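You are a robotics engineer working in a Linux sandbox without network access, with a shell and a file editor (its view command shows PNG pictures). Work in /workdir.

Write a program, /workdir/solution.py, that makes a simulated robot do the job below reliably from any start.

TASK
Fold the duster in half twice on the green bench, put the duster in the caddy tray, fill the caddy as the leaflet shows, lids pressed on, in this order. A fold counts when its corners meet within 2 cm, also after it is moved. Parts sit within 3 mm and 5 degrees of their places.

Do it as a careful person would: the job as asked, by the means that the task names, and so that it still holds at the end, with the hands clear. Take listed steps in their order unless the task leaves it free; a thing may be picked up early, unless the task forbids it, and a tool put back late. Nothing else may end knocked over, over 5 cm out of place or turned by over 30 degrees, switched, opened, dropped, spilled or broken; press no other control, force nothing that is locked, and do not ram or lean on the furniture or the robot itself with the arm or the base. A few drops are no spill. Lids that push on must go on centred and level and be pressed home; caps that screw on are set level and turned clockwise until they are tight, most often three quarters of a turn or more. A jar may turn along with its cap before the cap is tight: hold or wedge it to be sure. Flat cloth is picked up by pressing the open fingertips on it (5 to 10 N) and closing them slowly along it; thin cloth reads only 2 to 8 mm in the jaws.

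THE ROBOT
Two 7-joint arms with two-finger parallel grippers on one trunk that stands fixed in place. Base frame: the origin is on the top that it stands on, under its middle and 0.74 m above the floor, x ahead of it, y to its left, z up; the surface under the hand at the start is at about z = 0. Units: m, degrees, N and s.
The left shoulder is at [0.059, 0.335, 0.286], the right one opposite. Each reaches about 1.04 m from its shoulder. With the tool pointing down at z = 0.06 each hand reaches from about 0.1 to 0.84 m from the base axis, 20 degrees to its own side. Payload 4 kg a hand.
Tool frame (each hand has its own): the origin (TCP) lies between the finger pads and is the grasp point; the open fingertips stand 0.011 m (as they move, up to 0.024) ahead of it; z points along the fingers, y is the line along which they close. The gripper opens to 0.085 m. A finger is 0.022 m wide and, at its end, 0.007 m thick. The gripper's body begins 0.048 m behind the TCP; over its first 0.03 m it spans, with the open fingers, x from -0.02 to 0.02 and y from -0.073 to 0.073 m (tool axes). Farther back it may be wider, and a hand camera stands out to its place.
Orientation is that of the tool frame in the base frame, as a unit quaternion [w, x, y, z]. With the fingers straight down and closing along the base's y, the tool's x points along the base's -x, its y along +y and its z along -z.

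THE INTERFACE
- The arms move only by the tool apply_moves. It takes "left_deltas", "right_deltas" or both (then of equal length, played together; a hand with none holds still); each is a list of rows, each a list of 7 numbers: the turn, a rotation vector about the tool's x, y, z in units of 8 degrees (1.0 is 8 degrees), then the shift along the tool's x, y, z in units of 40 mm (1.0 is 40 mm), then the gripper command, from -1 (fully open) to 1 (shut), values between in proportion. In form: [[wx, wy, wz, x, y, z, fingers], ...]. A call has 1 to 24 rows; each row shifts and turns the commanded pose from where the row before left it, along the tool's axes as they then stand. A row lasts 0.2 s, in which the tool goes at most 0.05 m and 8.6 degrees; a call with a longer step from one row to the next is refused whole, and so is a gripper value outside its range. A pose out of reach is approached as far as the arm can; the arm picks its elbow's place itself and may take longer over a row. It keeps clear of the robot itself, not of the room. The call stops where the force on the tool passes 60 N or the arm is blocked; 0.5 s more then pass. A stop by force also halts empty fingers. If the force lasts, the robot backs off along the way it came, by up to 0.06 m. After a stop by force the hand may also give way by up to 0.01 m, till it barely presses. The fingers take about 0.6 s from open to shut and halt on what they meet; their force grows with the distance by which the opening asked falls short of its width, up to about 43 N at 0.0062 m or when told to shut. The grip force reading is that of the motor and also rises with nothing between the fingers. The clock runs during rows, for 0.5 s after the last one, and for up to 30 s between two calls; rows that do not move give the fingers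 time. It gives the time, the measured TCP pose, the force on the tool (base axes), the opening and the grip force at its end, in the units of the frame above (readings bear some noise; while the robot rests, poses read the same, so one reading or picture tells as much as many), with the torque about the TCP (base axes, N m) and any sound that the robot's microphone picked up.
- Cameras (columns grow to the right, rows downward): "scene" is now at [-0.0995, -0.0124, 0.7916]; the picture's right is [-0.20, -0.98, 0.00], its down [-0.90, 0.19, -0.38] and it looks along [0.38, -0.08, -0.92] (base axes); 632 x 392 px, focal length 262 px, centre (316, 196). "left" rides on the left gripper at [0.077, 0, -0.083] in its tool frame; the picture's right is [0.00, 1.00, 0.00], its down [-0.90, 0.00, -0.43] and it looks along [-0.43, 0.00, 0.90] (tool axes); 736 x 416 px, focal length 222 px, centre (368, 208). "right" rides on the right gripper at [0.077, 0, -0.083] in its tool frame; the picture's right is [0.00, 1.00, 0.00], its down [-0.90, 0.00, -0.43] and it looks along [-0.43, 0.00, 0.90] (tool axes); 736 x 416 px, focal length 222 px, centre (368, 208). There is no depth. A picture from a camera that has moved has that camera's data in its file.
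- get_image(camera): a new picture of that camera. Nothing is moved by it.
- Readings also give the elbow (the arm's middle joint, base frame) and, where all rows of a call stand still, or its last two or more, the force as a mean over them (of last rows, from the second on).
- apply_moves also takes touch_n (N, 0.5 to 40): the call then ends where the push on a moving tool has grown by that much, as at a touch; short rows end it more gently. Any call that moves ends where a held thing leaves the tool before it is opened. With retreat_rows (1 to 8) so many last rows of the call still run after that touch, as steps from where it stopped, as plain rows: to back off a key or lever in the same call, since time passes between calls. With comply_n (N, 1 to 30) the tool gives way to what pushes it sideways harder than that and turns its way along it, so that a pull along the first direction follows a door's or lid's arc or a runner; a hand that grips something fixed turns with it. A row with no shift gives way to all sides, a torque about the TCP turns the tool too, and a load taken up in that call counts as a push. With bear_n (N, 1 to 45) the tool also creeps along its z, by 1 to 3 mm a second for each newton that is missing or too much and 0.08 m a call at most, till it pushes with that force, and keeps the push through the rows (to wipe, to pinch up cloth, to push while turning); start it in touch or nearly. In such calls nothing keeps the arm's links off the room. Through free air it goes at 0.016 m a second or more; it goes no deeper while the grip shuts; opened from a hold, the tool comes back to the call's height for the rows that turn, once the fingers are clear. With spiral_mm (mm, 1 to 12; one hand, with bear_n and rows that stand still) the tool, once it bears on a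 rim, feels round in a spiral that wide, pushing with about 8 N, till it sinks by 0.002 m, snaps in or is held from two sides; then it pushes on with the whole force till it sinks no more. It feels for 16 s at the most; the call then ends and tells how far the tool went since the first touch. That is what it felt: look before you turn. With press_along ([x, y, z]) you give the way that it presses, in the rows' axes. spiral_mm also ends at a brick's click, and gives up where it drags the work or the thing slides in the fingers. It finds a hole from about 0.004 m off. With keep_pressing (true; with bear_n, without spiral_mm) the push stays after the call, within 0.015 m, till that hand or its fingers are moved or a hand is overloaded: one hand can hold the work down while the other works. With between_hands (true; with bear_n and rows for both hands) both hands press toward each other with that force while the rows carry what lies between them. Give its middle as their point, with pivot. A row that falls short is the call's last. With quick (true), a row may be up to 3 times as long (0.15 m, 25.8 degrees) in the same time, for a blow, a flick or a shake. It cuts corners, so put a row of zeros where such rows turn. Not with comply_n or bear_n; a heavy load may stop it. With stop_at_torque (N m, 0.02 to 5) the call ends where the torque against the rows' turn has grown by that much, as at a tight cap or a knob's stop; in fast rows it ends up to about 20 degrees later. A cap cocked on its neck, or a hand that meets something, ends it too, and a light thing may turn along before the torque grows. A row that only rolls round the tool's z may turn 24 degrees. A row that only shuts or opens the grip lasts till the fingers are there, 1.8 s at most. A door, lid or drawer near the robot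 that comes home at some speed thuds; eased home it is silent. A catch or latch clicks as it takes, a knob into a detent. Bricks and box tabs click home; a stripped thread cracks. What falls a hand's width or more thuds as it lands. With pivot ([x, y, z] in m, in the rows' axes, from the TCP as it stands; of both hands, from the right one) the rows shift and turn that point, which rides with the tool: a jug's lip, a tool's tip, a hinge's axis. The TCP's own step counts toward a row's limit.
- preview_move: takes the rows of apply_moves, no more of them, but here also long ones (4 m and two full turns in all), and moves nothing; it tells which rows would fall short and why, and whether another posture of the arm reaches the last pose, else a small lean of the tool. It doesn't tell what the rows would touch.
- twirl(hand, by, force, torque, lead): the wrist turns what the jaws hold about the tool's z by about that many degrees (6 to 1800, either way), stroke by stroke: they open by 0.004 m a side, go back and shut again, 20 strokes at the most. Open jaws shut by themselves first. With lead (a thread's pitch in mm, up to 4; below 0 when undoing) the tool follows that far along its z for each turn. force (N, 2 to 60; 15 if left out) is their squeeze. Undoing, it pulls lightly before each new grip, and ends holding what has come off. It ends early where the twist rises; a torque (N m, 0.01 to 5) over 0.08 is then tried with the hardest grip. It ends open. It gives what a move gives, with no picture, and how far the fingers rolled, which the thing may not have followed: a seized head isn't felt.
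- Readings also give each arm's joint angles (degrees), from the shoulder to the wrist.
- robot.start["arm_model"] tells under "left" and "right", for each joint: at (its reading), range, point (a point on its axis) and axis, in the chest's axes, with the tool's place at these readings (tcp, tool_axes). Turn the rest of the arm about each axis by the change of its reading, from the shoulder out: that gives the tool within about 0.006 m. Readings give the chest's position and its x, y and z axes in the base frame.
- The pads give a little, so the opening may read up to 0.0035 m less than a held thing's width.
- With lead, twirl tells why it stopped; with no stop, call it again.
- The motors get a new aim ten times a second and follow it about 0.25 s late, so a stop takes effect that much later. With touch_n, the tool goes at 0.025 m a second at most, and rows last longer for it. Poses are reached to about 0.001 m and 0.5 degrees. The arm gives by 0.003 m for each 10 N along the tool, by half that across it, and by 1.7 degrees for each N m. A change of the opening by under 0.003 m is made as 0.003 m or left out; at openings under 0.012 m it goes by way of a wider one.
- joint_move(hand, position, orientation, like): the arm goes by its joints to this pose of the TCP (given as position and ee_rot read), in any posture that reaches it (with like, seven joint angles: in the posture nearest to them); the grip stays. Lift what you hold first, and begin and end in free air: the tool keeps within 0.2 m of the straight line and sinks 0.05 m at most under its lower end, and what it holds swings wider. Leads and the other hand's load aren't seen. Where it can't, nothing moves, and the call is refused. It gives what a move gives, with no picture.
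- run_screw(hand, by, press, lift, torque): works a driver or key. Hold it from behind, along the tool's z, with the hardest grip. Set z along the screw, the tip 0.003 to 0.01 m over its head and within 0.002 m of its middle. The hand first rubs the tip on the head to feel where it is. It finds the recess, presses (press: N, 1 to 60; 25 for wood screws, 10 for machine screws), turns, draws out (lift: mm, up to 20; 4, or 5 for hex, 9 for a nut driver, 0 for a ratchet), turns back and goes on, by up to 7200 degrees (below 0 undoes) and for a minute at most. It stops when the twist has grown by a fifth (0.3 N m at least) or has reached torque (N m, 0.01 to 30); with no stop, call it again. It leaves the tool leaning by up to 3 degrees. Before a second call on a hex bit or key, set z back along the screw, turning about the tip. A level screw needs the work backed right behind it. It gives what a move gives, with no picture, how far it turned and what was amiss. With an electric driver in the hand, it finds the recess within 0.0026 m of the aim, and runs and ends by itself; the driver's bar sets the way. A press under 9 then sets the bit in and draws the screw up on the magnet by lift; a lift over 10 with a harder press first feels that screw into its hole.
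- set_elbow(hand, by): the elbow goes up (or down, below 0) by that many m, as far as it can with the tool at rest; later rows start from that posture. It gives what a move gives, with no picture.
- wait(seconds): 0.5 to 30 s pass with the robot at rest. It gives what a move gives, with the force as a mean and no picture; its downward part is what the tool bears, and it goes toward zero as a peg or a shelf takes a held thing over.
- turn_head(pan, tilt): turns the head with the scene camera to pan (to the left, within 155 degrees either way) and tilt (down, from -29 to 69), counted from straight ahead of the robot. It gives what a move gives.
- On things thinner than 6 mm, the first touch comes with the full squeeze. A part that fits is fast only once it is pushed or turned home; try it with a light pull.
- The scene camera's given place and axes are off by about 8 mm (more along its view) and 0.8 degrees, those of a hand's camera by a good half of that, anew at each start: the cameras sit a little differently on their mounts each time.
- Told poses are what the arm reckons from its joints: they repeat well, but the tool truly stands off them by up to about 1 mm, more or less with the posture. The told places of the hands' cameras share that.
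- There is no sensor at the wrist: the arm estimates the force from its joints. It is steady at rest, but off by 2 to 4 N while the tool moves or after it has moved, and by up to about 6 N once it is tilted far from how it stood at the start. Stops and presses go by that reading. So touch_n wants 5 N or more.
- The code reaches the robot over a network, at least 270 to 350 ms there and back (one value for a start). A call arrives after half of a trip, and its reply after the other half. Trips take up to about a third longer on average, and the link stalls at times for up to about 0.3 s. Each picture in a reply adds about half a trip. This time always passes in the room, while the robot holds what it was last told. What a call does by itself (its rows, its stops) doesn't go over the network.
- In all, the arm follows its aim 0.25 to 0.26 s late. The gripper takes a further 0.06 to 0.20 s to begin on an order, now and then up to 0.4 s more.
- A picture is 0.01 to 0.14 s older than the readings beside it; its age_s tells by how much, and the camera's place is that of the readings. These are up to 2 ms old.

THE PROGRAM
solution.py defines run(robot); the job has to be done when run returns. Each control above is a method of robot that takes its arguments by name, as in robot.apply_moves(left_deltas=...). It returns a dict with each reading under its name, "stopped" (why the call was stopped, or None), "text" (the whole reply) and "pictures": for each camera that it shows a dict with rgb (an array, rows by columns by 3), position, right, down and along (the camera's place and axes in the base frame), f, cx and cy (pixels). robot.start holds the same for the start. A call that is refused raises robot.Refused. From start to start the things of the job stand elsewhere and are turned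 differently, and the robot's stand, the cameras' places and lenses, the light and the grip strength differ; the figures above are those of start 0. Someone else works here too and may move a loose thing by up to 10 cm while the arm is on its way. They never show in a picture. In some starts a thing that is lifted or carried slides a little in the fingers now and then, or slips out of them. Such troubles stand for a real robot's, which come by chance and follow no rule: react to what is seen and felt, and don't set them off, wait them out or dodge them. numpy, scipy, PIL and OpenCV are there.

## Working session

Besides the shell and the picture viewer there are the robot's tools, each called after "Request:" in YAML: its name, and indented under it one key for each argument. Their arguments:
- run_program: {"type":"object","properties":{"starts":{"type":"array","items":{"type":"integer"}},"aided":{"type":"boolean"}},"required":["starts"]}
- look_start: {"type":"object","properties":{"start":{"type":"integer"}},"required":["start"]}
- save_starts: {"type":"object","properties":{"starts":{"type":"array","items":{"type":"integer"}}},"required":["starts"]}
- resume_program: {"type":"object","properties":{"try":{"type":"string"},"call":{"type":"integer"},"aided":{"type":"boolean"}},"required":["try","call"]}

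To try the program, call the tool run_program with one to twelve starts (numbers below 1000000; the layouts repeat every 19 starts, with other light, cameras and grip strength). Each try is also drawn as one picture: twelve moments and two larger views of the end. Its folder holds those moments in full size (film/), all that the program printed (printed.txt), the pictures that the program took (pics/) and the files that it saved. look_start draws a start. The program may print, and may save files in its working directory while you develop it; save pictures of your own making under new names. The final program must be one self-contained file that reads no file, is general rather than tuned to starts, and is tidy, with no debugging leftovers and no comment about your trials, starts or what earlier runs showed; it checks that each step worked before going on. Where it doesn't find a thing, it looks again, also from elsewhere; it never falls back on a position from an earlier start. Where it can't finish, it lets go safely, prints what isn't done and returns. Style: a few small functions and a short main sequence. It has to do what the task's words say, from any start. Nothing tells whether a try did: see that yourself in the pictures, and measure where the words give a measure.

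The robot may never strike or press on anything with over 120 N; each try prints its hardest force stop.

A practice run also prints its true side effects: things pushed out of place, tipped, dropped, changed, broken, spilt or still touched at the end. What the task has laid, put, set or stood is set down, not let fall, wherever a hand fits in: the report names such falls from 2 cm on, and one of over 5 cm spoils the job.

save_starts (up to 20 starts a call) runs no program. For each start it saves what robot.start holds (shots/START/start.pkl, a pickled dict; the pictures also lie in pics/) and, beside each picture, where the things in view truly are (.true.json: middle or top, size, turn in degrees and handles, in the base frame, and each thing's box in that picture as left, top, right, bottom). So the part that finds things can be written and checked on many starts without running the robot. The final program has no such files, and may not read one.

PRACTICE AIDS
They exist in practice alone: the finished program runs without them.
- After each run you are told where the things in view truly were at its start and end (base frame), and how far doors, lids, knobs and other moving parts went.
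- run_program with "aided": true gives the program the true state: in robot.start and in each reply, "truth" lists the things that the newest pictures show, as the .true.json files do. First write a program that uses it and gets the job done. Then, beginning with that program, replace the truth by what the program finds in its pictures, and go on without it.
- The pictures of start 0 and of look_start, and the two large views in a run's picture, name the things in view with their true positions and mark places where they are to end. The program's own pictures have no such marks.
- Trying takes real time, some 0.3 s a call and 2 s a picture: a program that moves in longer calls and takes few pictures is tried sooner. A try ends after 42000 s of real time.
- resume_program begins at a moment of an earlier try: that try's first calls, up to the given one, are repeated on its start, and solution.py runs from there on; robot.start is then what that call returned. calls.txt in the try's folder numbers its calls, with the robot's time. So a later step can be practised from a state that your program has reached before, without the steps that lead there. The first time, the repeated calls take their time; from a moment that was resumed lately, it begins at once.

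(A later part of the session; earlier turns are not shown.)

View /workdir/v/a.png

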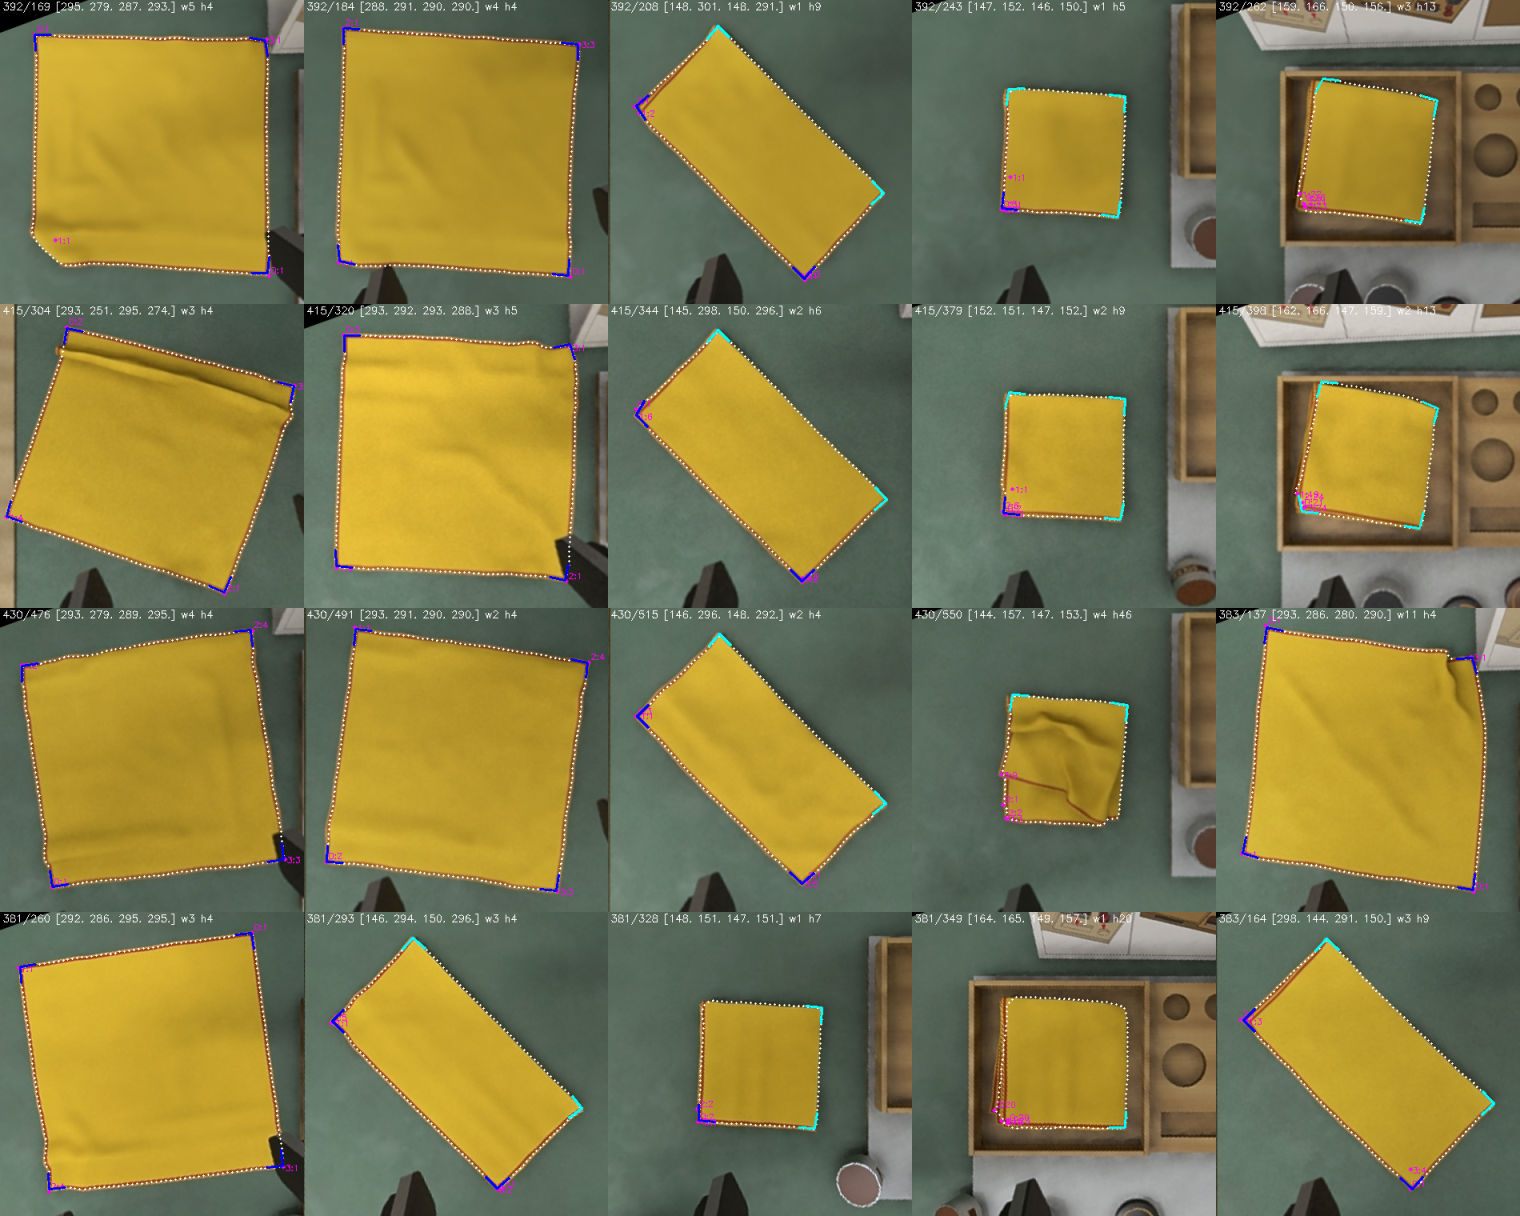

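```bash
cd /workdir && wc -l src/*.py && cat src/85_cloth.py
```

```text
   120 src/10_geom.py
   117 src/20_arm.py
   252 src/30_rig.py
   117 src/40_see.py
   141 src/45_shape.py
    83 src/50_caddy.py
   157 src/55_parts.py
   153 src/60_plan.py
   152 src/70_fill.py
   205 src/80_cloth_see.py
   427 src/85_cloth.py
    66 src/90_main.py
  1990 total


# ---------------------------------------------------------------- handling the duster

TRAY = np.array([0, 0.079, 0.018])    # the middle of the tray's floor on the caddy


def beside(rig, x, y):
    """A place on the bench: x ahead of the robot, y to the left of the caddy's middle."""
    return np.array([x, rig.room.board[1, 3] + y, 0])


def on_bench(rig, view):
    return ground(rig, view.middle[None])[0] == 0


def over_tray(rig, points):
    return (np.abs(apply(inv(rig.room.caddy), points) - TRAY)[..., :2] < 0.108).all()


def stand_back(rig, y):
    rig.travel("right", pose(apply(rig.room.board, (-0.04, y, 0.2)), downward(-120)))


def stand_aside(rig):
    rig.travel("left", pose(beside(rig, 0.42, 0.5) + 0.25 * Z, downward(250, 25)))


def overview(rig, middle):
    """Look at the whole duster from two places above it."""
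    stand_back(rig, min(0.05, middle[1] - rig.room.board[1, 3] - 0.33))
    rig.jaws({"left": FULL_OPEN})
    for _ in range(3):
        spots = [level(middle, 0.25) + (-0.025, y, 0) for y in (-0.06, 0.06)]
        pictures = []
        for spot in sorted(spots, key=lambda spot: norm(spot - rig.tool("left")[:3, 3])):
            rig.travel("left", pose(spot.clip((0.3, -1, 0), (0.48, 1, 1)), downward(200, -15)))
            pictures.append(look(rig, "left"))
        view = TopView(pictures, middle)
        if over_tray(rig, view.middle):
            view = TopView(pictures, middle, height=0.022)
        if view.whole:
            return view
        middle = view.middle
    raise Trouble("the duster is partly hidden")


def holding(rig, holds, square=False):
    """Poses for a series of holds. The hands keep their slants, so they do not twist the cloth that they grip."""
    stances, shortfall = rig.stances(holds, square)
    if shortfall > 0.015:
        raise NoRoom("the hands have no room there")
    return stances


def upright(rig, tips, yaws, square=False):
    """The poses that put the fingertips of the left hand, or of both, on these points from above."""
    return holding(rig, [{hand: (tip, yaw, 0, 0) for hand, tip, yaw in zip(HANDS, tips, yaws)}], square)[0]


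def abreast(middle, height, line, close, tilt=0):
    """A hold for both hands at the ends of a line from the right one to the left one. Close together, both cameras stand outside.

    A tilt moves the wrists to the right of that line."""
    left, right = level(middle, height) + np.outer([0.5, -0.5], line)
    if close:
        return {"left": (left, bearing(line) + 180, 6, -tilt), "right": (right, bearing(line), 6, tilt)}
    return {"left": (left, bearing(line) + 180, 3, -tilt), "right": (right, bearing(line) + 180, -3, -tilt)}


def tips_of(rig, hands=HANDS):
    return np.array([apply(rig.tool(h), Z * fingertip(0)) for h in hands])


def carry(rig, stances, speed=0.1):
    """Move through these poses, and make sure that the cloth is still held."""
    rig.glide({h: [s[h] for s in stances] for h in stances[0]}, speed)
    if min(rig.width(h) for h in stances[0]) < 0.0008:
        raise Trouble("the duster is not in the fingers")


def come_down(rig, view, grips, onward, opening):
    """Bring the fingertips down on the cloth, unless it has moved since it was seen."""
    low = {h: shifted(f, Z * (0.005 + 0.011 * abs(f[2, 0]))) for h, f in grips.items()}
    rig.jaws(dict.fromkeys(grips, min(opening, 0.025)))
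    apart = {h: 0.03 * unit(level(f[:3, 3] - np.mean(list(grips.values()), axis=0)[:3, 3])) for h, f in grips.items()}
    rig.line_up({h: [shifted(low[h], 0.05 * Z + apart[h]), low[h], *(s[h] for s in onward)] for h in grips})
    hand = min(grips)
    close = TopView([look(rig, hand)], apply(grips[hand], Z * fingertip(0)), 0.04)
    agreement = np.mean((view.at(view.mask, close.points(np.argwhere(close.seen))) > 0.5) == close.mask[close.seen])
    log('  agree', round(agreement, 2))
    if agreement < 0.75:
        raise Trouble("the duster has moved")
    rig.jaws(dict.fromkeys(grips, opening))
    rig.glide({h: [low[h] @ pose(Z * (fingertip(0) - fingertip(opening)))] for h in grips}, 0.08)


def rub(rig, hands, opening, force, goals=None):
    """Press the fingertips on the cloth and close or open them slowly along it; the hands may meanwhile move to given poses."""
    start, count = rig.command(hands[0]), round(abs(rig.opening[hands[0]] - opening) / 0.0045)
    rig.opening.update(dict.fromkeys(hands, opening))
    rows = {h: np.c_[np.zeros((count + 4, 6)), np.pad(np.linspace(start, rig.command(h), count), (3, 1), "edge")] for h in hands}
    for hand in goals or ():
        move = inv(rig.tool(hand)) @ goals[hand]
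        rows[hand][4:-1, :6] = np.r_[Rotation.from_matrix(move[:3, :3]).as_rotvec(degrees=True) / 8, move[:3, 3] / 0.04] / (count - 1)
    with suppress(Slipped):    # layers that shift between the fingers
        rig.play(rows, bear_n=force)


def shut_on(rig, hands, force, goals=None):
    rub(rig, hands, 0, force, goals)
    rig.play(dict.fromkeys(hands, [[0] * 6 + [1]]))
    log('  shut', rig.robot.n, [(rig.width(h), round(angle_between(rig.tool(h)[:3, 2], -Z))) for h in hands])
    if min(rig.width(h) for h in hands) < 0.0008:
        raise Trouble("the fingers closed on nothing")


def on_top(rig, hands, force):
    """The reading at which hands that now touch nothing will press with this force."""
    return force + max(0, *(-rig.force(h) @ rig.tool(h)[:3, 2] for h in hands))


def pinch(rig, view, grips, onward):
    """Bring the open fingertips down to the cloth and take hold of it."""
    come_down(rig, view, grips, onward, 0.045)
    shut_on(rig, list(grips), 8)
    cnote(rig, 'pinched', grips)


def release(rig, stances, opening=0.016):
    """Open the fingers a little and move them off the cloth through these poses."""
    rig.jaws(dict.fromkeys(stances[0], opening), 3)
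    try:
        rig.glide({h: [s[h] for s in stances] for h in stances[0]}, 0.05)
    except Slipped:    # cloth that still leant on a finger
        rig.glide({h: [s[h] for s in stances[-2:]] for h in stances[0]}, 0.05)


def stepped(stance, *steps):
    return [{hand: shifted(frame, step) for hand, frame in stance.items()} for step in steps]


def drag_along(rig, view, spot, goal):
    """Press the shut fingertips on the cloth and draw it along the bench."""
    if ground(rig, spot[None])[0] > 0:
        raise NoRoom("that part of the duster is not on the bench")
    yaw = (bearing(spot - view.middle) - 35) % 180 + 125
    start, end = (upright(rig, [level(p, 0.001)], [yaw]) for p in (spot, goal))
    come_down(rig, view, start, [end], 0)
    rig.play({"left": [[0] * 6 + [1]] * 6}, bear_n=8)
    rig.glide({"left": [end["left"]]}, 0.09, bear_n=8)
    cnote(rig, 'slid', ['left'])
    rig.glide({"left": [shifted(rig.tool("left"), 0.07 * Z)]}, 0.08)


def draw_out(rig, view):
    """Draw the duster along by a corner, which pulls out what lies loose or trails under it. A heap is drawn away from the robot."""
    goals = [beside(rig, *place) for place in ((0.65, 0.35), (0.65, 0.56), (0.28, 0.56), (0.26, 0.35), (0.28, 0.23), (0.42, 0.23))]
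    choices = [(corner, goal, 1.6 if corner.hemmed else 0.6 + 0.4 * view.hemmed_at(corner.point)) for corner in view.corners for goal in goals]
    choices += [(view.corner_towards(unit(level(goal - view.middle))), goal, 0.3) for goal in goals]
    choices += [(corner, (corner.point + 0.12 * unit(corner.point - view.middle)).clip(beside(rig, 0.25, 0.215), beside(rig, 0.66, 0.58)), 1.6)
                for corner in view.corners if corner.hemmed and view.open]

    def promise(corner, goal, worth):
        way = level(goal - corner.point)
        outward = np.interp(angle_between(way, corner.point - view.middle), [50 + 30 * view.heaped, 90], [1, 0])
        loose = 5 + 1000 * view.slack(corner) if view.open else 50 + 300 * view.heaped * unit(way)[0]
        return worth * outward * (loose + np.maximum(-view.folds() @ unit(way), 0).sum()) * min(norm(way), 0.24)

    for corner, goal, _ in sorted(choices, key=lambda choice: -promise(*choice))[:12]:
        with suppress(NoRoom):
            log('  drag', mm(corner.point[:2] - beside(rig, 0, 0)[:2]), mm(goal[:2] - beside(rig, 0, 0)[:2]))
            drag_along(rig, view, corner.point + 0.014 * unit(corner.sides.sum(axis=0)), goal)
            return level(goal) + 0.13 * unit(level(view.middle - goal))
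    raise NoRoom("the duster is out of reach")


def hang(rig, view):
    """Lift the duster where the fingers have most room, till it falls open, and trail it onto the bench."""
    spots = view.points(np.argwhere(grown(view.mask, -12))[::50])
    spot = spots[np.argmax(rig.gaps(spots[:, None] * [1, 1, 0] + 0.05 * Z, 0).clip(max=0.045) - 0.02 * norm(beside(rig, 0.3, 0.4) - spots))]
    spot = level(spot, ground(rig, spot[None])[0] + 0.04)
    trail = [(beside(rig, x, 0.41) + z * Z, 270, 0, 0) for x, z in ((0.26, 0.39), (0.27, 0.335), (0.56, 0.04), (0.6, 0.012))]
    above, *moves = (holding(rig, [{"left": hold}])[0] for hold in [(spot, 200, 0, 0), (level(spot, 0.15), 200, 0, 0), *trail])
    rig.jaws({"left": 0.035})
    rig.travel("left", above["left"], *(move["left"] for move in moves))
    rig.glide({"left": [shifted(above["left"], -0.055 * Z)]}, 0.015, touch_n=6)
    shut_on(rig, ["left"], 7)
    log('ACT H' + mm([rig.width('left') * 10]))
    carry(rig, moves[:2], 0.15)
    carry(rig, moves[2:], 0.12)
    release(rig, stepped(moves[-1], 0.06 * Z), 0.025)
    return beside(rig, 0.46, 0.4)


def edge_pairs(view, fussy):
    """Pairs of corners or of other points on one edge, for the left and the right hand. The best come first."""
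    ends, pairs = [c for c in view.corners if c.hemmed], []
    if not (fussy and view.heaped):
        ends += view.hem_ends()
    for left, right in itertools.permutations(ends, 2):
        line, whole = left.point - right.point, left.hemmed and right.hemmed
        (a, a_in), (b, b_in) = left.sides_by(-line), right.sides_by(line)
        if (0.115 + 0.015 * fussy < norm(line) < 0.31 and -10 < bearing(line) < 150 and max(angle_between([a, -b], -line)) < 40
                and a_in @ b_in > 0 and (whole or view.one_hem(left.point, right.point))):
            if (plain := view.plain(left, a, a_in) and view.plain(right, b, b_in)) or not fussy:
                pairs.append((abs(bearing(line) - 90) / 100 - 0.2 * a_in[0] - 2 * plain - whole - 6 * norm(line), left, right))
    return [pair[1:] for pair in sorted(pairs, key=lambda pair: pair[0])[:10]]


def stretch(rig, held, widest):
    """Part the hands until the cloth between them is taut; gives a span that is just short of that."""
    if not rig.glide({h: [frame] for h, frame in held(widest).items()}, 0.02, touch_n=7):
        return widest
    span = norm(np.subtract(*tips_of(rig))) - 0.008
    carry(rig, [held(span)])
    return span


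def smooth_out(rig, way):
    """Open the pinches on the bench, so that the fingertips wipe them flat."""
    rub(rig, HANDS, 0.045, on_top(rig, HANDS, 4), {h: shifted(rig.tool(h), 0.022 * way) for h in HANDS})
    with suppress(Slipped):
        rig.glide({h: [shifted(rig.tool(h), 0.02 * Z)] for h in HANDS}, 0.05)
    rig.glide({h: [raised(rig.tool(h), 0.085)] for h in HANDS}, 0.08)


def spread(rig, view, left, right):
    """Hang the duster up by two points near one edge, and lay it out flat.

    If it is tucked under, it is laid on its other face, where the tucks fall open.
    Otherwise the hands go back a little at the end, so that the edge falls forward."""
    line, over = left.point - right.point, view.tucked_under
    sides = np.array([left.sides_by(-line), right.sides_by(line)])
    tips = np.array([level(left.point), level(right.point)]) + 0.02 * sides[:, 0] + 0.045 * sides[:, 1]
    whole, close, first = left.hemmed and right.hemmed, norm(tips[0] - tips[1]) < 0.125, norm(tips[0] - tips[1])
    first, widest = np.clip(first, 0.15 * whole, 0.244), 0.244
    yaws = np.array([bearing(line) + (bearing(side) - bearing(line) + 90) % 180 + 90 for side in sides[:, 0]]) - [0, 180 * close]
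    way = heading(5 + 180 * over) * np.sign(np.cross(line, sides[:, 1].sum(axis=0))[2])
    start = np.minimum(beside(rig, 0.44, 0.455), (1, 0.305, 0)) - 0.195 * way
    landing = [(0.275, 0.03), (0.28, 0.012)] if over else [(0.275, 0.042), (0.272, 0.03), (0.247, 0.006)]

    def held(span, *path):
        return holding(rig, [abreast(start + gone * way, height, span * heading(95), close) for gone, height in path], square=len(path) > 1)

    def top(span):
        return held(span, (0, 0.282))[0]

    def down(span):
        return [*(held(span, point)[0] for point in ((0.005, 0.242), (0.04, 0.217), (0.08, 0.187))), *held(span, (0.235, 0.055), *landing)]

    midway = holding(rig, [abreast((tips.mean(axis=0) + start) / 2, 0.19, first * unit(unit(line) + Y), close)])[0]
    up = [upright(rig, tips + 0.04 * Z, yaws), midway, top(first)]
    onward = [*up, top(widest), *down(widest), *stepped(down(widest)[-1], 0.025 * way)]
    pinch(rig, view, upright(rig, tips, yaws, square=True), onward)
    log('ACT', ('S' if whole else f's{first * 100:.0f}') + 'F' * over + f"{'+' if way[0] > 0 else '-'}" + mm([rig.width(h) * 10 for h in HANDS]))
    carry(rig, up, 0.12)
    moves = down(stretch(rig, top, widest) if first < widest - 0.01 else widest)
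    cnote(rig, f'up {first:.3f} {way[0]:.0f}', HANDS)
    carry(rig, moves)
    if over:
        release(rig, stepped(moves[-1], 0.02 * way, 0.03 * way + 0.02 * Z, 0.03 * way + 0.07 * Z))
    else:
        smooth_out(rig, way)
    return start + 0.18 * way


def halving(rig, tips, end, angle):
    """Poses that grip the cloth at both ends of a line across its middle, lift it, lay it down on its side, and leave it.

    It lands at a slant and is dragged to its end, so that its layers stay taut."""
    middle, line, back = tips.mean(axis=0), tips[0] - tips[1], heading(angle + 90)
    start, close, turned = end + 0.19 * back, norm(line) < 0.135, norm(line) * heading(angle)
    trail = (0.19, 0.165, 17), (0.18, 0.142, 17), (0.125, 0.12, 17), (0.095, 0.096, 25), (0.04, 0.04, 35), (0, 0.013, 35)
    path = [(middle, 0, line, 0), (middle, 0.05, line, 0), ((middle + start) / 2, 0.17, line, 8),
            (start, 0.17, norm(line) * unit(line + turned), 17), *((end + left * back, height, turned, tilt) for left, height, tilt in trail)]
    grips, *moves = holding(rig, [abreast(*place, close, tilt) for *place, tilt in path], square=True)
    log('  leans', [round(np.degrees(np.arcsin(f[:3, 2] @ unit(line)))) for f in grips.values()])
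    return grips, moves[:4], moves[4:], stepped(moves[-1], -0.022 * back, 0.02 * Z - 0.022 * back, 0.06 * Z)


def lay(rig, up, down, off):
    carry(rig, up)
    cnote(rig, 'hung', HANDS)
    carry(rig, down, 0.08)
    cnote(rig, 'laid', HANDS)
    release(rig, off)


def fold_once(rig, view):
    """Fold the duster in half: pick it up by both ends of its middle line, and lay it down on its side."""
    ends, end = view.middle_line, np.minimum(beside(rig, 0.425, 0.4), (1, 0.243, 0))
    grips, up, down, off = halving(rig, ends + np.outer([-0.02, 0.02], unit(ends[0] - ends[1])), end, 45)
    pinch(rig, view, grips, up + down + off)
    lay(rig, up, down, off)
    return end + 0.06 * heading(120)


def take_both_layers(rig, grips):
    """Pinch the doubled duster at its crease, and lift that to raise both layers into a ridge for the other hand."""
    def move(hand, height):
        rig.glide({hand: [shifted(grips[hand], height * Z)]}, 0.05)

    for hand, opening, least, forces in (("right", 0.045, 0.0022, (7, 10, 10)), ("left", 0.04, 0.0031, (5, 8, 10))):
        for force in forces:
            rig.jaws({hand: opening})
            if hand == "left":
                for step in (("right", 0.03), ("right", 0.003), ("left", 0.005)):
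                    move(*step)
            shut_on(rig, [hand], force := on_top(rig, [hand], force))
            move(hand, 0.015)
            log('  lifted', rig.width(hand))
            if rig.width(hand) >= least:
                break
            log('ACT regrip' + hand[0])
            move(hand, 0.003)
            rub(rig, [hand], opening, force)
            move(hand, 0.04 if hand == "left" else 0.006)
        else:
            raise Trouble("the fingers hold only one layer of the duster")
    cnote(rig, 'pinched', HANDS)


def fold_again(rig, view):
    """Fold the doubled duster across."""
    ends = (view.quad + np.roll(view.quad, -1, axis=0))[np.argsort(view.size)[2:]] / 2
    ends, end = ends[np.argsort(ends @ view.folds().sum(axis=0))], beside(rig, (rig.room.board[0, 3] + 0.39) / 2, 0.31)
    grips, up, down, off = halving(rig, ends + np.outer([-0.025, 0.012], unit(ends[0] - ends[1])), end, 88)
    come_down(rig, view, grips, up + down + off, 0.045)
    rig.glide({"left": [shifted(rig.tool("left"), 0.04 * Z)]}, 0.08)
    take_both_layers(rig, grips)
    lay(rig, up, down, off)
    return end + 0.06 * heading(170)


def stow(rig, view):
    """Draw the folded duster into the tray by the corner at which all its layers are joined."""
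    corner = view.quad[np.argmax(view.quad @ view.folds().sum(axis=0))]
    way = unit(level(corner - view.middle))

    def held(point, height, angle, tilt):
        return {"right": (level(point, height), angle + 270, 0, -tilt)}

    path = (-0.1, 0.175, 0.09, -70, 20), (-0.08, 0.072, 0.09, -62, 25), (0.002, 0.031, 0.06, -34, 28), (0.05, 0.022, 0.031, -38, 25)
    grip, shut, *moves = holding(rig, [held(corner - 0.009 * way, 0, bearing(way), 5), held(corner - 0.027 * way, 0.005, bearing(way), 15),
                                       held(corner, 0.03, bearing(way), 15),
                                       *(held(apply(rig.room.caddy, (x, y, 0)), *rest) for x, y, *rest in path)], square=True)
    off = stepped(moves[-1], 0.008 * heading(-45), 0.012 * heading(-45) + 0.02 * Z, 0.06 * Z)
    stand_aside(rig)
    come_down(rig, view, grip, moves + off, 0.042)
    shut_on(rig, ["right"], 5, shut)
    carry(rig, moves[:3], 0.08)
    carry(rig, moves[3:], 0.07)
    cnote(rig, 'laid', ["right"], 'right')
    release(rig, off)
    return apply(rig.room.caddy, TRAY)


def put_down(rig):
    """Lower whatever the fingers still hold, and let go of it."""
    with suppress(Trouble):
        if hands := [h for h in HANDS if rig.opening[h] == 0 and rig.width(h) > 0.0008]:
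            if (drop := tips_of(rig, hands)[:, 2].min() - 0.012) > 0.003:
                rig.glide({h: [shifted(rig.tool(h), -drop * Z)] for h in hands}, 0.025, touch_n=6)
    for hand in HANDS:
        let_go(rig, hand)


def lift_open(rig, view, afresh):
    """Open the duster by lifting it: by one edge if there is one to be had, and else, to start afresh, by any spot."""
    if on_bench(rig, view) and not afresh:
        for pair in edge_pairs(view, fussy=True) + edge_pairs(view, fussy=False):
            with suppress(NoRoom):
                return spread(rig, view, *pair)
    with suppress(NoRoom):
        return hang(rig, view)
    return draw_out(rig, view)


def flatten_and_fold(rig, view, attempt):
    """Drag the duster about for as long as that opens it further, and fold it once it lies flat. If it will not, lift it."""
    widest, idle = view.area, 0
    while on_bench(rig, view):
        if view.middle_line is not None and view.flaws <= (idle > 2) * (1 + (attempt > 8)):
            with suppress(NoRoom):
                return fold_once(rig, view)
        if idle > (2 if view.open and view.hem_depth < 0.02 else 0):
            break
        with suppress(NoRoom):
            view = overview(rig, draw_out(rig, view))
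            vnote(rig, view)
        widest, idle = max(widest, view.area), 0 if view.area > widest + 0.03 else idle + 1
    return lift_open(rig, view, afresh=attempt % 4 == 3 and not view.open)


def advance(rig, view, attempt):
    """Take the next step with the duster, going by how it lies. Gives where it should be afterwards."""
    if view.layers and on_bench(rig, view):
        with suppress(NoRoom):
            return stow(rig, view) if view.layers == 4 else fold_again(rig, view)
    return flatten_and_fold(rig, view, attempt)


def spot_duster(rig):
    """Roughly where the duster is, by the head's camera."""
    for pan in (None, 25, -25, 60, -60):
        if pan:
            rig.state = rig.robot.turn_head(pan=pan, tilt=66)
        with suppress(Trouble):
            return TopView([look(rig, "scene")], beside(rig, 0.42, 0.1), 0.65).middle
    raise Trouble("the duster is not in view")


def do_duster(rig, middle):
    """Spread the duster, fold it twice and put it in the tray; what is seen to have gone wrong is done again."""
    for attempt in range(24):
        try:
            middle, view = None, overview(rig, spot_duster(rig) if middle is None else middle)
            vnote(rig, view)
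            if view.layers == 4 and over_tray(rig, view.quad):
                return
            middle = advance(rig, view, attempt)
        except Trouble as trouble:
            log('TROUBLE', trouble)
            print(f"duster: {trouble}; trying again")
            put_down(rig)
    raise Trouble("the duster is not folded and in the tray")
```

```bash
cd /workdir && cat src/80_cloth_see.py src/90_main.py
```

```text
# ---------------------------------------------------------------- seeing the duster

SIDE = 0.292
CELL = 0.001


@dataclass
class Corner:
    """A corner of the duster's outline, with the directions of the two sides that leave it."""
    point: np.ndarray
    sides: np.ndarray
    hemmed: bool = False

    def sides_by(self, direction):
        """Its sides, first the hem that runs more nearly in this direction."""
        return self.sides[np.argsort(-self.sides @ direction)] if self.hemmed else self.sides


class TopView:
    """The duster seen from straight above. What is not at the given height shifts between pictures and drops out."""

    def __init__(self, pictures, middle, reach=0.3, height=0.002):
        steps = np.arange(-reach, reach, CELL)
        self.origin = level(middle, height) - [reach, reach, 0]
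        grid = level(middle, height) + np.stack(np.meshgrid(steps, steps, [0], indexing="ij"), -1)[:, :, 0]
        pixels = [p.project(grid) for p in pictures]
        seen = np.array([grown(p.free, -2)[p.cells(px)] for p, px in zip(pictures, pixels)])
        rgb = np.array([sample(cv2.GaussianBlur(p.rgb, (0, 0), 0.5), px) for p, px in zip(pictures, pixels)])
        warmth = np.where(seen, (np.maximum(rgb[..., 0], 1.22 * rgb[..., 1]) + 0.04) / (rgb[..., 2] + 0.04), 9).min(axis=0)
        beside = ndimage.minimum_filter(cv2.blur(warmth, (5, 5)), 13)
        warm = (warmth > np.minimum(1.15 + 0.72 * beside, 2.45)) & grown(grown(warmth > 2.45, -2), 7) & seen.any(axis=0)
        red = rgb @ np.float32([1.67, -2.4, 1.15]) / (rgb[..., 0] + 0.15)    # nothing for any mix of yellow and green
        found = blobs(grown(grown(warm, -1), 1), 600)
        if not found:
            raise Trouble("the duster is not in view")
        self.mask = ndimage.binary_fill_holes(grown(grown(found[0], 4), -4))
        self.whole = np.pad(seen.any(axis=0)[3:-3, 3:-3], 3)[grown(self.mask, 3)].all()
        self.seen = seen.any(axis=0)
        self.flat_hem = np.where(seen, red, 1).min(axis=0)
        self.any_hem = np.where(seen, red, 0).max(axis=0)
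        self.light = np.where(seen, rgb[..., 1] / np.median(rgb[:, self.mask, 1], axis=1)[:, None, None], 9).min(axis=0)
        self.middle = self.points(np.argwhere(self.mask)).mean(axis=0)
        self.area = self.mask.sum() * (CELL / SIDE) ** 2    # as a share of the flat duster's
        self.heaped, self.open = self.area < 0.35, self.area > 0.6
        ring = max(cv2.findContours(self.mask.astype(np.uint8), cv2.RETR_EXTERNAL, cv2.CHAIN_APPROX_NONE)[0], key=len)
        ring = ndimage.gaussian_filter1d(self.points(ring[:, 0, ::-1]), 1.5, axis=0, mode="wrap")
        run = np.r_[0, np.cumsum(norm(np.diff(ring, axis=0)))]
        self.outline = np.transpose([np.interp(np.arange(0, run[-1], CELL), run, column) for column in ring.T])

    def points(self, cells):
        return self.origin + np.c_[cells * CELL, np.zeros(len(cells))]

    def at(self, image, points):
        return sample(image, (points - self.origin)[..., 1::-1] / CELL)

    def corner(self, i, near, far):
        """Where the outline's stretches from near to far cells before and after its point i meet."""
        ends = self.outline[(i + np.array([[near, far], [-near, -far]])) % len(self.outline)]
        sides = unit(ends[:, 1] - ends[:, 0])
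        along = np.linalg.lstsq(sides.T * [1, -1], ends[1, 0] - ends[0, 0], rcond=None)[0]
        return Corner(ends[0, 0] + along[0] * sides[0], sides)

    def corner_towards(self, direction):
        return self.corner(np.argmax(self.outline @ direction), 14, 45)

    @cached_property
    def corners(self):
        """The outline's right-angled corners. A hemmed one is a true corner of the cloth that lies flat on the bench."""
        steps = unit(self.outline - np.roll(self.outline, 12, axis=0))
        bend = np.cross(steps, np.roll(steps, -12, axis=0))[:, 2]
        corners = []
        for i in np.flatnonzero((bend > 0.75) & (bend == ndimage.maximum_filter1d(bend, 25, mode="wrap"))):
            corner = self.corner(i, 5, 19)
            along, depth = np.meshgrid(np.arange(0.005, 0.02, 0.002), np.arange(0.001, 0.006, 0.001))
            hem = [self.at(self.flat_hem, corner.point + along[..., None] * a + depth[..., None] * b).max(axis=0).mean()
                   for a, b in (corner.sides, corner.sides[::-1])]
            hemmed = self.hemmed_at(corner.point) if self.open else min(hem) > max(0.22, 0.65 * max(hem))
            if abs(angle_between(*corner.sides) - 95) < 18 and norm(corner.point - self.outline[i]) < 0.006:
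                corners.append(replace(corner, hemmed=hemmed))
        return corners

    @cached_property
    def quad(self):
        """Where four straight sides fitted to the outline meet: near right, near left, far left and far right."""
        centre, _, angle = cv2.minAreaRect(np.float32(self.outline[:, :2] / CELL))
        local = ((self.outline - level(centre) * CELL) @ turn(Z, (angle + 45) % 90 - 45))[:, :2]
        local /= local.max(axis=0)
        lines = []
        for k, sign in ((1, -1), (0, -1), (1, 1), (0, 1)):
            side = self.outline[(sign * local[:, k] > np.abs(local[:, 1 - k])) & (np.abs(local[:, 1 - k]) < 0.85)]
            dx, dy, x, y = cv2.fitLine(np.float32(side[:, :2] / CELL), cv2.DIST_HUBER, 0, 0.01, 0.01).ravel()
            lines.append(np.cross((x, y, 1), (dx, dy, 0)))
        meetings = np.cross(lines, np.roll(lines, -1, axis=0))
        return meetings / meetings[:, 2:] * [CELL, CELL, 0]

    @property
    def size(self):
        """The lengths of the near, left, far and right side."""
        return norm(np.roll(self.quad, -1, axis=0) - self.quad)

    @property
    def blunt(self):
        """How much each corner falls short of the straight sides."""
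        return norm(self.outline[:, None, :2] - self.quad[:, :2]).min(axis=0)

    @property
    def waviness(self):
        """How far the outline strays from the straight sides, away from the corners."""
        ends = np.roll(self.quad, -1, axis=0)
        off = np.abs(np.cross(unit(ends - self.quad), self.outline[:, None] - ends)[..., 2]).min(axis=1)
        return off[norm(self.outline[:, None] - self.quad).min(axis=1) > 0.03].max(initial=0)

    @cached_property
    def hem_depth(self):
        """How far inside the outline a hem lies at most."""
        depth = ndimage.distance_transform_edt(self.mask)[self.any_hem > 0.25]
        return np.sort(np.r_[np.zeros(20), depth])[-20] * CELL

    @cached_property
    def rim(self):
        """For each millimetre of the outline its outward normal, and whether it shows a hem."""
        normals = np.cross(unit(np.roll(self.outline, -4, axis=0) - np.roll(self.outline, 4, axis=0)), Z)
        hem = np.max([self.at(self.any_hem, self.outline - inset * normals) for inset in np.arange(-0.002, 0.008, 0.001)], axis=0)
        return normals, hem > 0.2

    def hemmed_at(self, point):
        return np.roll(self.rim[1], 19 - np.argmin(norm(self.outline - point)))[:39].mean() > 0.88

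    def folds(self):
        """The normals of those parts of the outline that show no hem."""
        return self.rim[0][~self.rim[1]]

    def slack(self, corner):
        """By how much the distances from a corner to the other true corners miss those of a flat duster."""
        spans = np.array([norm(other.point - corner.point) for other in self.corners if other.hemmed])
        return np.abs(spans[:, None] - SIDE * np.sqrt([0, 1, 2])).min(axis=1).sum() * corner.hemmed

    @property
    def flaws(self):
        """2 if a corner is missing, 1 if the duster is only creased, 0 if it lies quite flat."""
        return 2 if sum(corner.hemmed for corner in self.corners) < 4 else int(self.area < 0.988)

    @property
    def tucked_under(self):
        """Whether the duster lies open, with folds in its outline but no flap on top."""
        return bool(self.open and self.hem_depth < 0.02 and len(self.folds()) > 25)

    def hem_ends(self):
        """Where straight stretches of hem begin along the outline, as if the cloth had corners there."""
        normals, hemmed = self.rim
        for sign in (1, -1):
            ahead = (np.arange(len(hemmed))[:, None] + sign * np.arange(40)) % len(hemmed)
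            outward = unit(normals[ahead].sum(axis=1))
            straight = (hemmed[ahead] & (angle_between(normals[ahead], outward[:, None]) < 35)).mean(axis=1) > 0.85
            for i in np.flatnonzero(straight & ~np.roll(straight, sign)):
                for j in ahead[i, [16, 36]]:
                    yield Corner(self.outline[j], np.array([sign * np.cross(Z, outward[j]), -outward[j]]))

    def one_hem(self, a, b):
        """Whether the outline runs as one hem, fairly straight, between these two of its points."""
        i, j = sorted(np.argmin(norm(self.outline - point)) for point in (a, b))
        between = min(self.rim[1][i:j], np.r_[self.rim[1][j:], self.rim[1][:i]], key=len)
        return between.mean() > 0.8 and norm(a - b) > 0.85 * CELL * len(between)

    def plain(self, corner, along, inward):
        """Whether the cloth shows no other edge or fold where a pinch beside a corner would take it."""
        depths = np.arange(0.014, 0.07, 0.002)[:, None]
        patch = corner.point + depths * inward + np.arange(0.014, 0.03, 0.002)[:, None, None] * along
        beyond = corner.point + depths * inward - (0.005 + 0.25 * depths) * along
        shading = self.at(self.light, patch).mean(axis=0)
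        return (self.at(self.mask, patch).min() > 0.5 and self.at(self.any_hem, patch).max() < 0.25
                and np.abs(shading[3:] - shading[:-3]).max() < 0.07 and not (corner.hemmed and self.at(self.mask, beyond).any()))

    def flat_from(self, edge, sides):
        """Whether a whole edge lies flat, and the sides that leave it in these directions do so to beyond their middles."""
        along, inward, steps = unit(edge[1] - edge[0]), unit(sides.sum(axis=0)), np.linspace(0, 1, 60)[:, None]

        def border(image, inset):
            a, b = edge + inset * (inward + [along, -along])
            return self.at(image, np.concatenate([a + 0.165 * steps * sides[0], b + 0.165 * steps * sides[1], a + steps * (b - a)]))

        hem = np.max([border(self.any_hem, inset) for inset in np.arange(-0.003, 0.009, 0.001)], axis=0)
        shading = self.at(self.light, edge[0] + steps * (edge[1] - edge[0]) + np.arange(0.012, 0.11, 0.002)[:, None, None] * inward)
        return (abs(norm(edge[1] - edge[0]) - SIDE) < 0.012 and np.abs(angle_between(sides, along) - 90).max() < 7
                and border(self.mask, 0.008).min() > 0.5 > border(self.mask, -0.008).max() and np.mean(hem > 0.2) > 0.92
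                and np.median(np.abs(shading[3:] - shading[:-3]).max(axis=0)) < 0.14)

    @cached_property
    def middle_line(self):
        """The ends of the line for the first fold, if one half of the duster lies flat; else None."""
        for edge, other in (self.quad[[[2, 3], [1, 0]]], self.quad[[[1, 0], [2, 3]]]):
            if self.flat_from(edge, unit(other - edge)):
                return edge + SIDE / 2 * unit(other - edge)
        return None

    @cached_property
    def layers(self):
        """2 or 4 if the duster lies neatly folded once or twice; else None."""
        for layers, sizes, short in ((2, (1, 1, 2, 2), 0.021), (4, (1, 1, 1, 1), 0.016)):
            if (self.waviness < 0.012 and self.hem_depth < short
                    and np.abs(np.sort(self.size) - np.multiply(sizes, SIDE / 2) - 0.003).max() < 0.014):
                return layers
        return None


# ---------------------------------------------------------------- the job

def spot_caddy(rig):
    """Roughly where the caddy is, by the head's camera."""
    for pan in (None, -20, 20, -55, 55):
        if pan:
            rig.state = rig.robot.turn_head(pan=pan, tilt=66)
        with suppress(Trouble):
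            return search_station([look(rig, "scene")], (0.42, -0.1, 0), 0.3, 0.012)
    raise Trouble("the caddy is not in view")


def take_bearings(rig, hand, doubt):
    """Look at the caddy from several sides, to learn where it is and how the hand's camera sits. Gives the pictures."""
    for lower in (0, 0.015, -0.02):
        pictures, tools = zip(*[(view(rig, hand, np.subtract(place, (0, 0, lower, 0, 0))), rig.tool(hand)) for place in SURVEY[hand]])
        with suppress(Trouble):
            if doubt > 0.01:
                rig.room.caddy = search_station(pictures, rig.room.caddy[:3, 3], 0.04, 0.004)
            calibrate(rig, hand, pictures, tools, doubt)
            return pictures
    raise Trouble(f"the caddy is not clearly seen by the {hand} hand")


def look_round(rig):
    """Find the caddy, the leaflet and the parts. Gives where the duster is."""
    caddy = spot_caddy(rig)
    rig.room, rig.parts = Room(caddy, caddy), leaflet_parts()
    duster = spot_duster(rig)
    clear_of_shelf = (caddy[0, 3] + 0.02, 1, 1)
    rig.glide({h: [pose(np.minimum(level(rig.tool(h)[:3, 3], 0.24), clear_of_shelf), downward())] for h in HANDS})
    rig.travel("left", pose(beside(rig, 0.4, 0.5) + 0.2 * Z, downward(0, -15)))
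    pictures = take_bearings(rig, "right", 0.02)
    find_leaflet(rig.room, pictures)
    survey(rig, rig.parts, pictures)
    stand_back(rig, -0.3)
    take_bearings(rig, "left", 0.0005)
    rig.travel("left", pose(level(duster, 0.25) - 0.06 * Y, downward(200, -15)))
    return duster


def fill_caddy(rig):
    """Put every part in its place, in the leaflet's order."""
    stand_aside(rig)
    survey(rig, rig.parts)
    for part in rig.parts:
        fit_part(rig, part)
    let_go(rig, HAND)
    xnote(rig)


def run(robot):
    robot = Spy(robot)  #dev
    rig, left_to_do = Rig(robot), "fold the duster and put it in the tray, fill the caddy"
    try:
        do_duster(rig, look_round(rig))
        left_to_do = "fill the caddy"
        fill_caddy(rig)
        print("The duster lies folded in the tray and the caddy is filled.")
    except Trouble as trouble:
        log('END', trouble)
        put_down(rig)
        print(f"Not done: {left_to_do} ({trouble}).")
    except Exception: import traceback; log('CRASH', traceback.format_exc())  #dev
```

```bash
cd /workdir && python3 dev/tidy.py && wc -l solution.py && python3 -c "import ast,sys; ast.parse(open('solution.py').read()); print('ok')" && grep -n "log(\|note(\|Spy\|#dev" solution.py | head; cat dev/notes.py | head -80; cat dev/seq.py
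```

```text
1959 lines
1958 solution.py
ok
537:        tones = np.log(cv2.GaussianBlur(self.rgb, (0, 0), 0.7) + 0.04) @ np.float32([[1 / 3, 1, 0], [1 / 3, -1, 1], [1 / 3, 0, -1]])
STARTS={0: [0.4246, 0.1769, 0.2967], 1: [0.4418, 0.1262, 0.2593], 2: [0.4563, 0.056, 0.2677], 3: [0.4394, 0.1358, 0.2863], 4: [0.4511, 0.089, 0.2742], 5: [0.4522, 0.0832, 0.3067], 6: [0.3758, 0.0249, 0.2672], 7: [0.4154, 0.1979, 0.2984], 8: [0.3738, 0.0318, 0.3255], 9: [0.4453, 0.1134, 0.2506], 10: [0.5443, 0.2646, 0.2614], 11: [0.4461, 0.1124, 0.2299], 12: [0.5435, 0.009, 0.3041], 13: [0.4335, 0.1531, 0.2801], 14: [0.5361, 0.0898, 0.2304], 15: [0.3685, 0.0771, 0.3325], 16: [0.4225, 0.181, 0.3017], 17: [0.4461, 0.1124, 0.2301], 18: [0.5351, 0.0937, 0.2929]}
def which(rig): return min(STARTS,key=lambda s:norm(np.subtract(STARTS[s],rig.robot.start['left_position'])))
def mm(a): return str(np.round(np.array(a)*1000).astype(int).tolist()).replace(', ',',')
def tc(rig):
    t=true_things(rig,'duster') if rig.robot.truth else None
    return (np.array(t[0]['own_corners']),t[0]) if t else (None,None)
def cnote(rig,tag,hands,cam='left'):
    if not rig.robot.truth: return
    rig.robot.get_image(camera=cam); C,t=tc(rig)
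    if C is None: return
    log('   ',tag,rig.robot.n,[rig.width(h) for h in hands],mm(C-tips_of(rig,list(hands))[0]*[1,1,0]))
def vnote(rig,view):
    C,t=tc(rig); s=''; layers=view.layers
    if C is not None:
        D=norm(C[:,None]-C); s=f"open {t['lies_open']} "
        if layers==2: s+='GAP '+mm([np.sort(D[i])[1] for i in (1,3)])+' z'+mm(C[:,2])
        elif layers==4 or D.max()<.08: s+='GAP '+mm(D.max())+' '+mm(C-C[2]*[1,1,0])
        elif t['lies_open']>.8: s+='off '+mm([norm((C-q)[:,:2]).min() for q in view.quad])+' z'+mm(C[:,2])+' '+''.join('h' if c.hemmed else '-' for c in view.corners)
        else: s+=' '.join(f"{np.argmin(norm(C-c.point))}{'h' if c.hemmed else '-'}{norm(C-c.point).min()*1000:.0f}" for c in view.corners)
    log('VIEW',rig.robot.n,'t',round(rig.robot.t),'L',layers,mm(view.middle[:2]-[0,rig.room.board[1,3]]),*([mm(view.size),'bl',mm(view.blunt),'w',mm(view.waviness),'hem',mm(view.hem_depth)] if view.waviness<.03 else []),s)
def truth_of(rig,part,m):
    T=rig.robot.truth or []; T=T['things'] if isinstance(T,dict) else T
    T=[t for t in T if t['name'].split()[-1]==part.name.split()[-1] and t['name'].split()[0] in('small','polish','shine') and ('bottle' not in part.name or part.name in t['name'])]
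    return min(T,key=lambda t:norm(m-t['centre'])) if T else None
def note(rig,tag,part,frame,q,ref):
    m=part.middle(frame); T=truth_of(rig,part,m)
    log(' ',tag,rig.robot.n,'q',round(q,2),'d',((m-part.middle(ref))*1000).round(1),'ang',round(angle_between(frame[:3,2],ref[:3,2]),1),*(['true-est',((T['centre']-m)*1000).round(1),'tilt',T['tilt']] if T else []))
def xnote(rig):
    if not rig.robot.truth: return log('DONE',round(rig.robot.t))
    rig.robot.get_image(camera='scene'); T=rig.robot.truth; c=np.array([t for t in T if t['name']=='care caddy'][0]['centre']); out=[]
    for p in rig.parts:
        g=level(c)+p.middle(p.home); t=truth_of(rig,p,g); out.append(f"{norm(g-t['centre'])*1000:.0f}/{t['tilt']}" if t else '?')
    C,t=tc(rig); log('DONE',round(rig.robot.t),*out,*(['gap',mm(norm(C[:,None]-C).max()),mm(np.subtract(t['centre'],c))] if t else []))
# seq.py RUN [starts] : one line per try with the course of the cloth work
import sys,re,glob
for run in sorted(glob.glob(f'runs/{sys.argv[1]}_start*'),key=lambda r:int(r.split('start')[1])):
    s=run.split('start')[1]
    if sys.argv[2:] and s not in sys.argv[2:]: continue
    out=[]
    for l in open(run+'/log.txt'):
        l=re.sub(r'^\[ *\d+\]','',l).strip()
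        if m:=re.match(r'VIEW (\d+) t \d+ L (\w+)(.*)',l):
            o=re.search(r'open ([\d.]+)',l); g=re.search(r'GAP (\S+)',l)
            out.append(f"{m[1]}:"+(f"L{m[2]}" if m[2]!='None' else '')+(f"g{g[1]}" if g else o[1][1:] if o and o[1][0]=='0' else o[1] if o else '')+(h[1] if (h:=re.search(r'\] ([h-]+)$',l)) else ''))
        elif l.startswith('DONE'): out.append(l)
        elif l.startswith('drag'): out.append('d')
        elif l.startswith('hung 0'): out.append('S')
        elif l.startswith('ACT'): out.append(l[4:])
        elif l.startswith(('TROUBLE','END','CRASH')): out.append('!'+('slip' if 'left the tool' in l else 'empty' if 'nothing' in l else ' '.join(l.split()[2:6])))
    out=[x for i,x in enumerate(out) if not i or x!=out[i-1]]
    print(s,' '.join(out)[:700])
```

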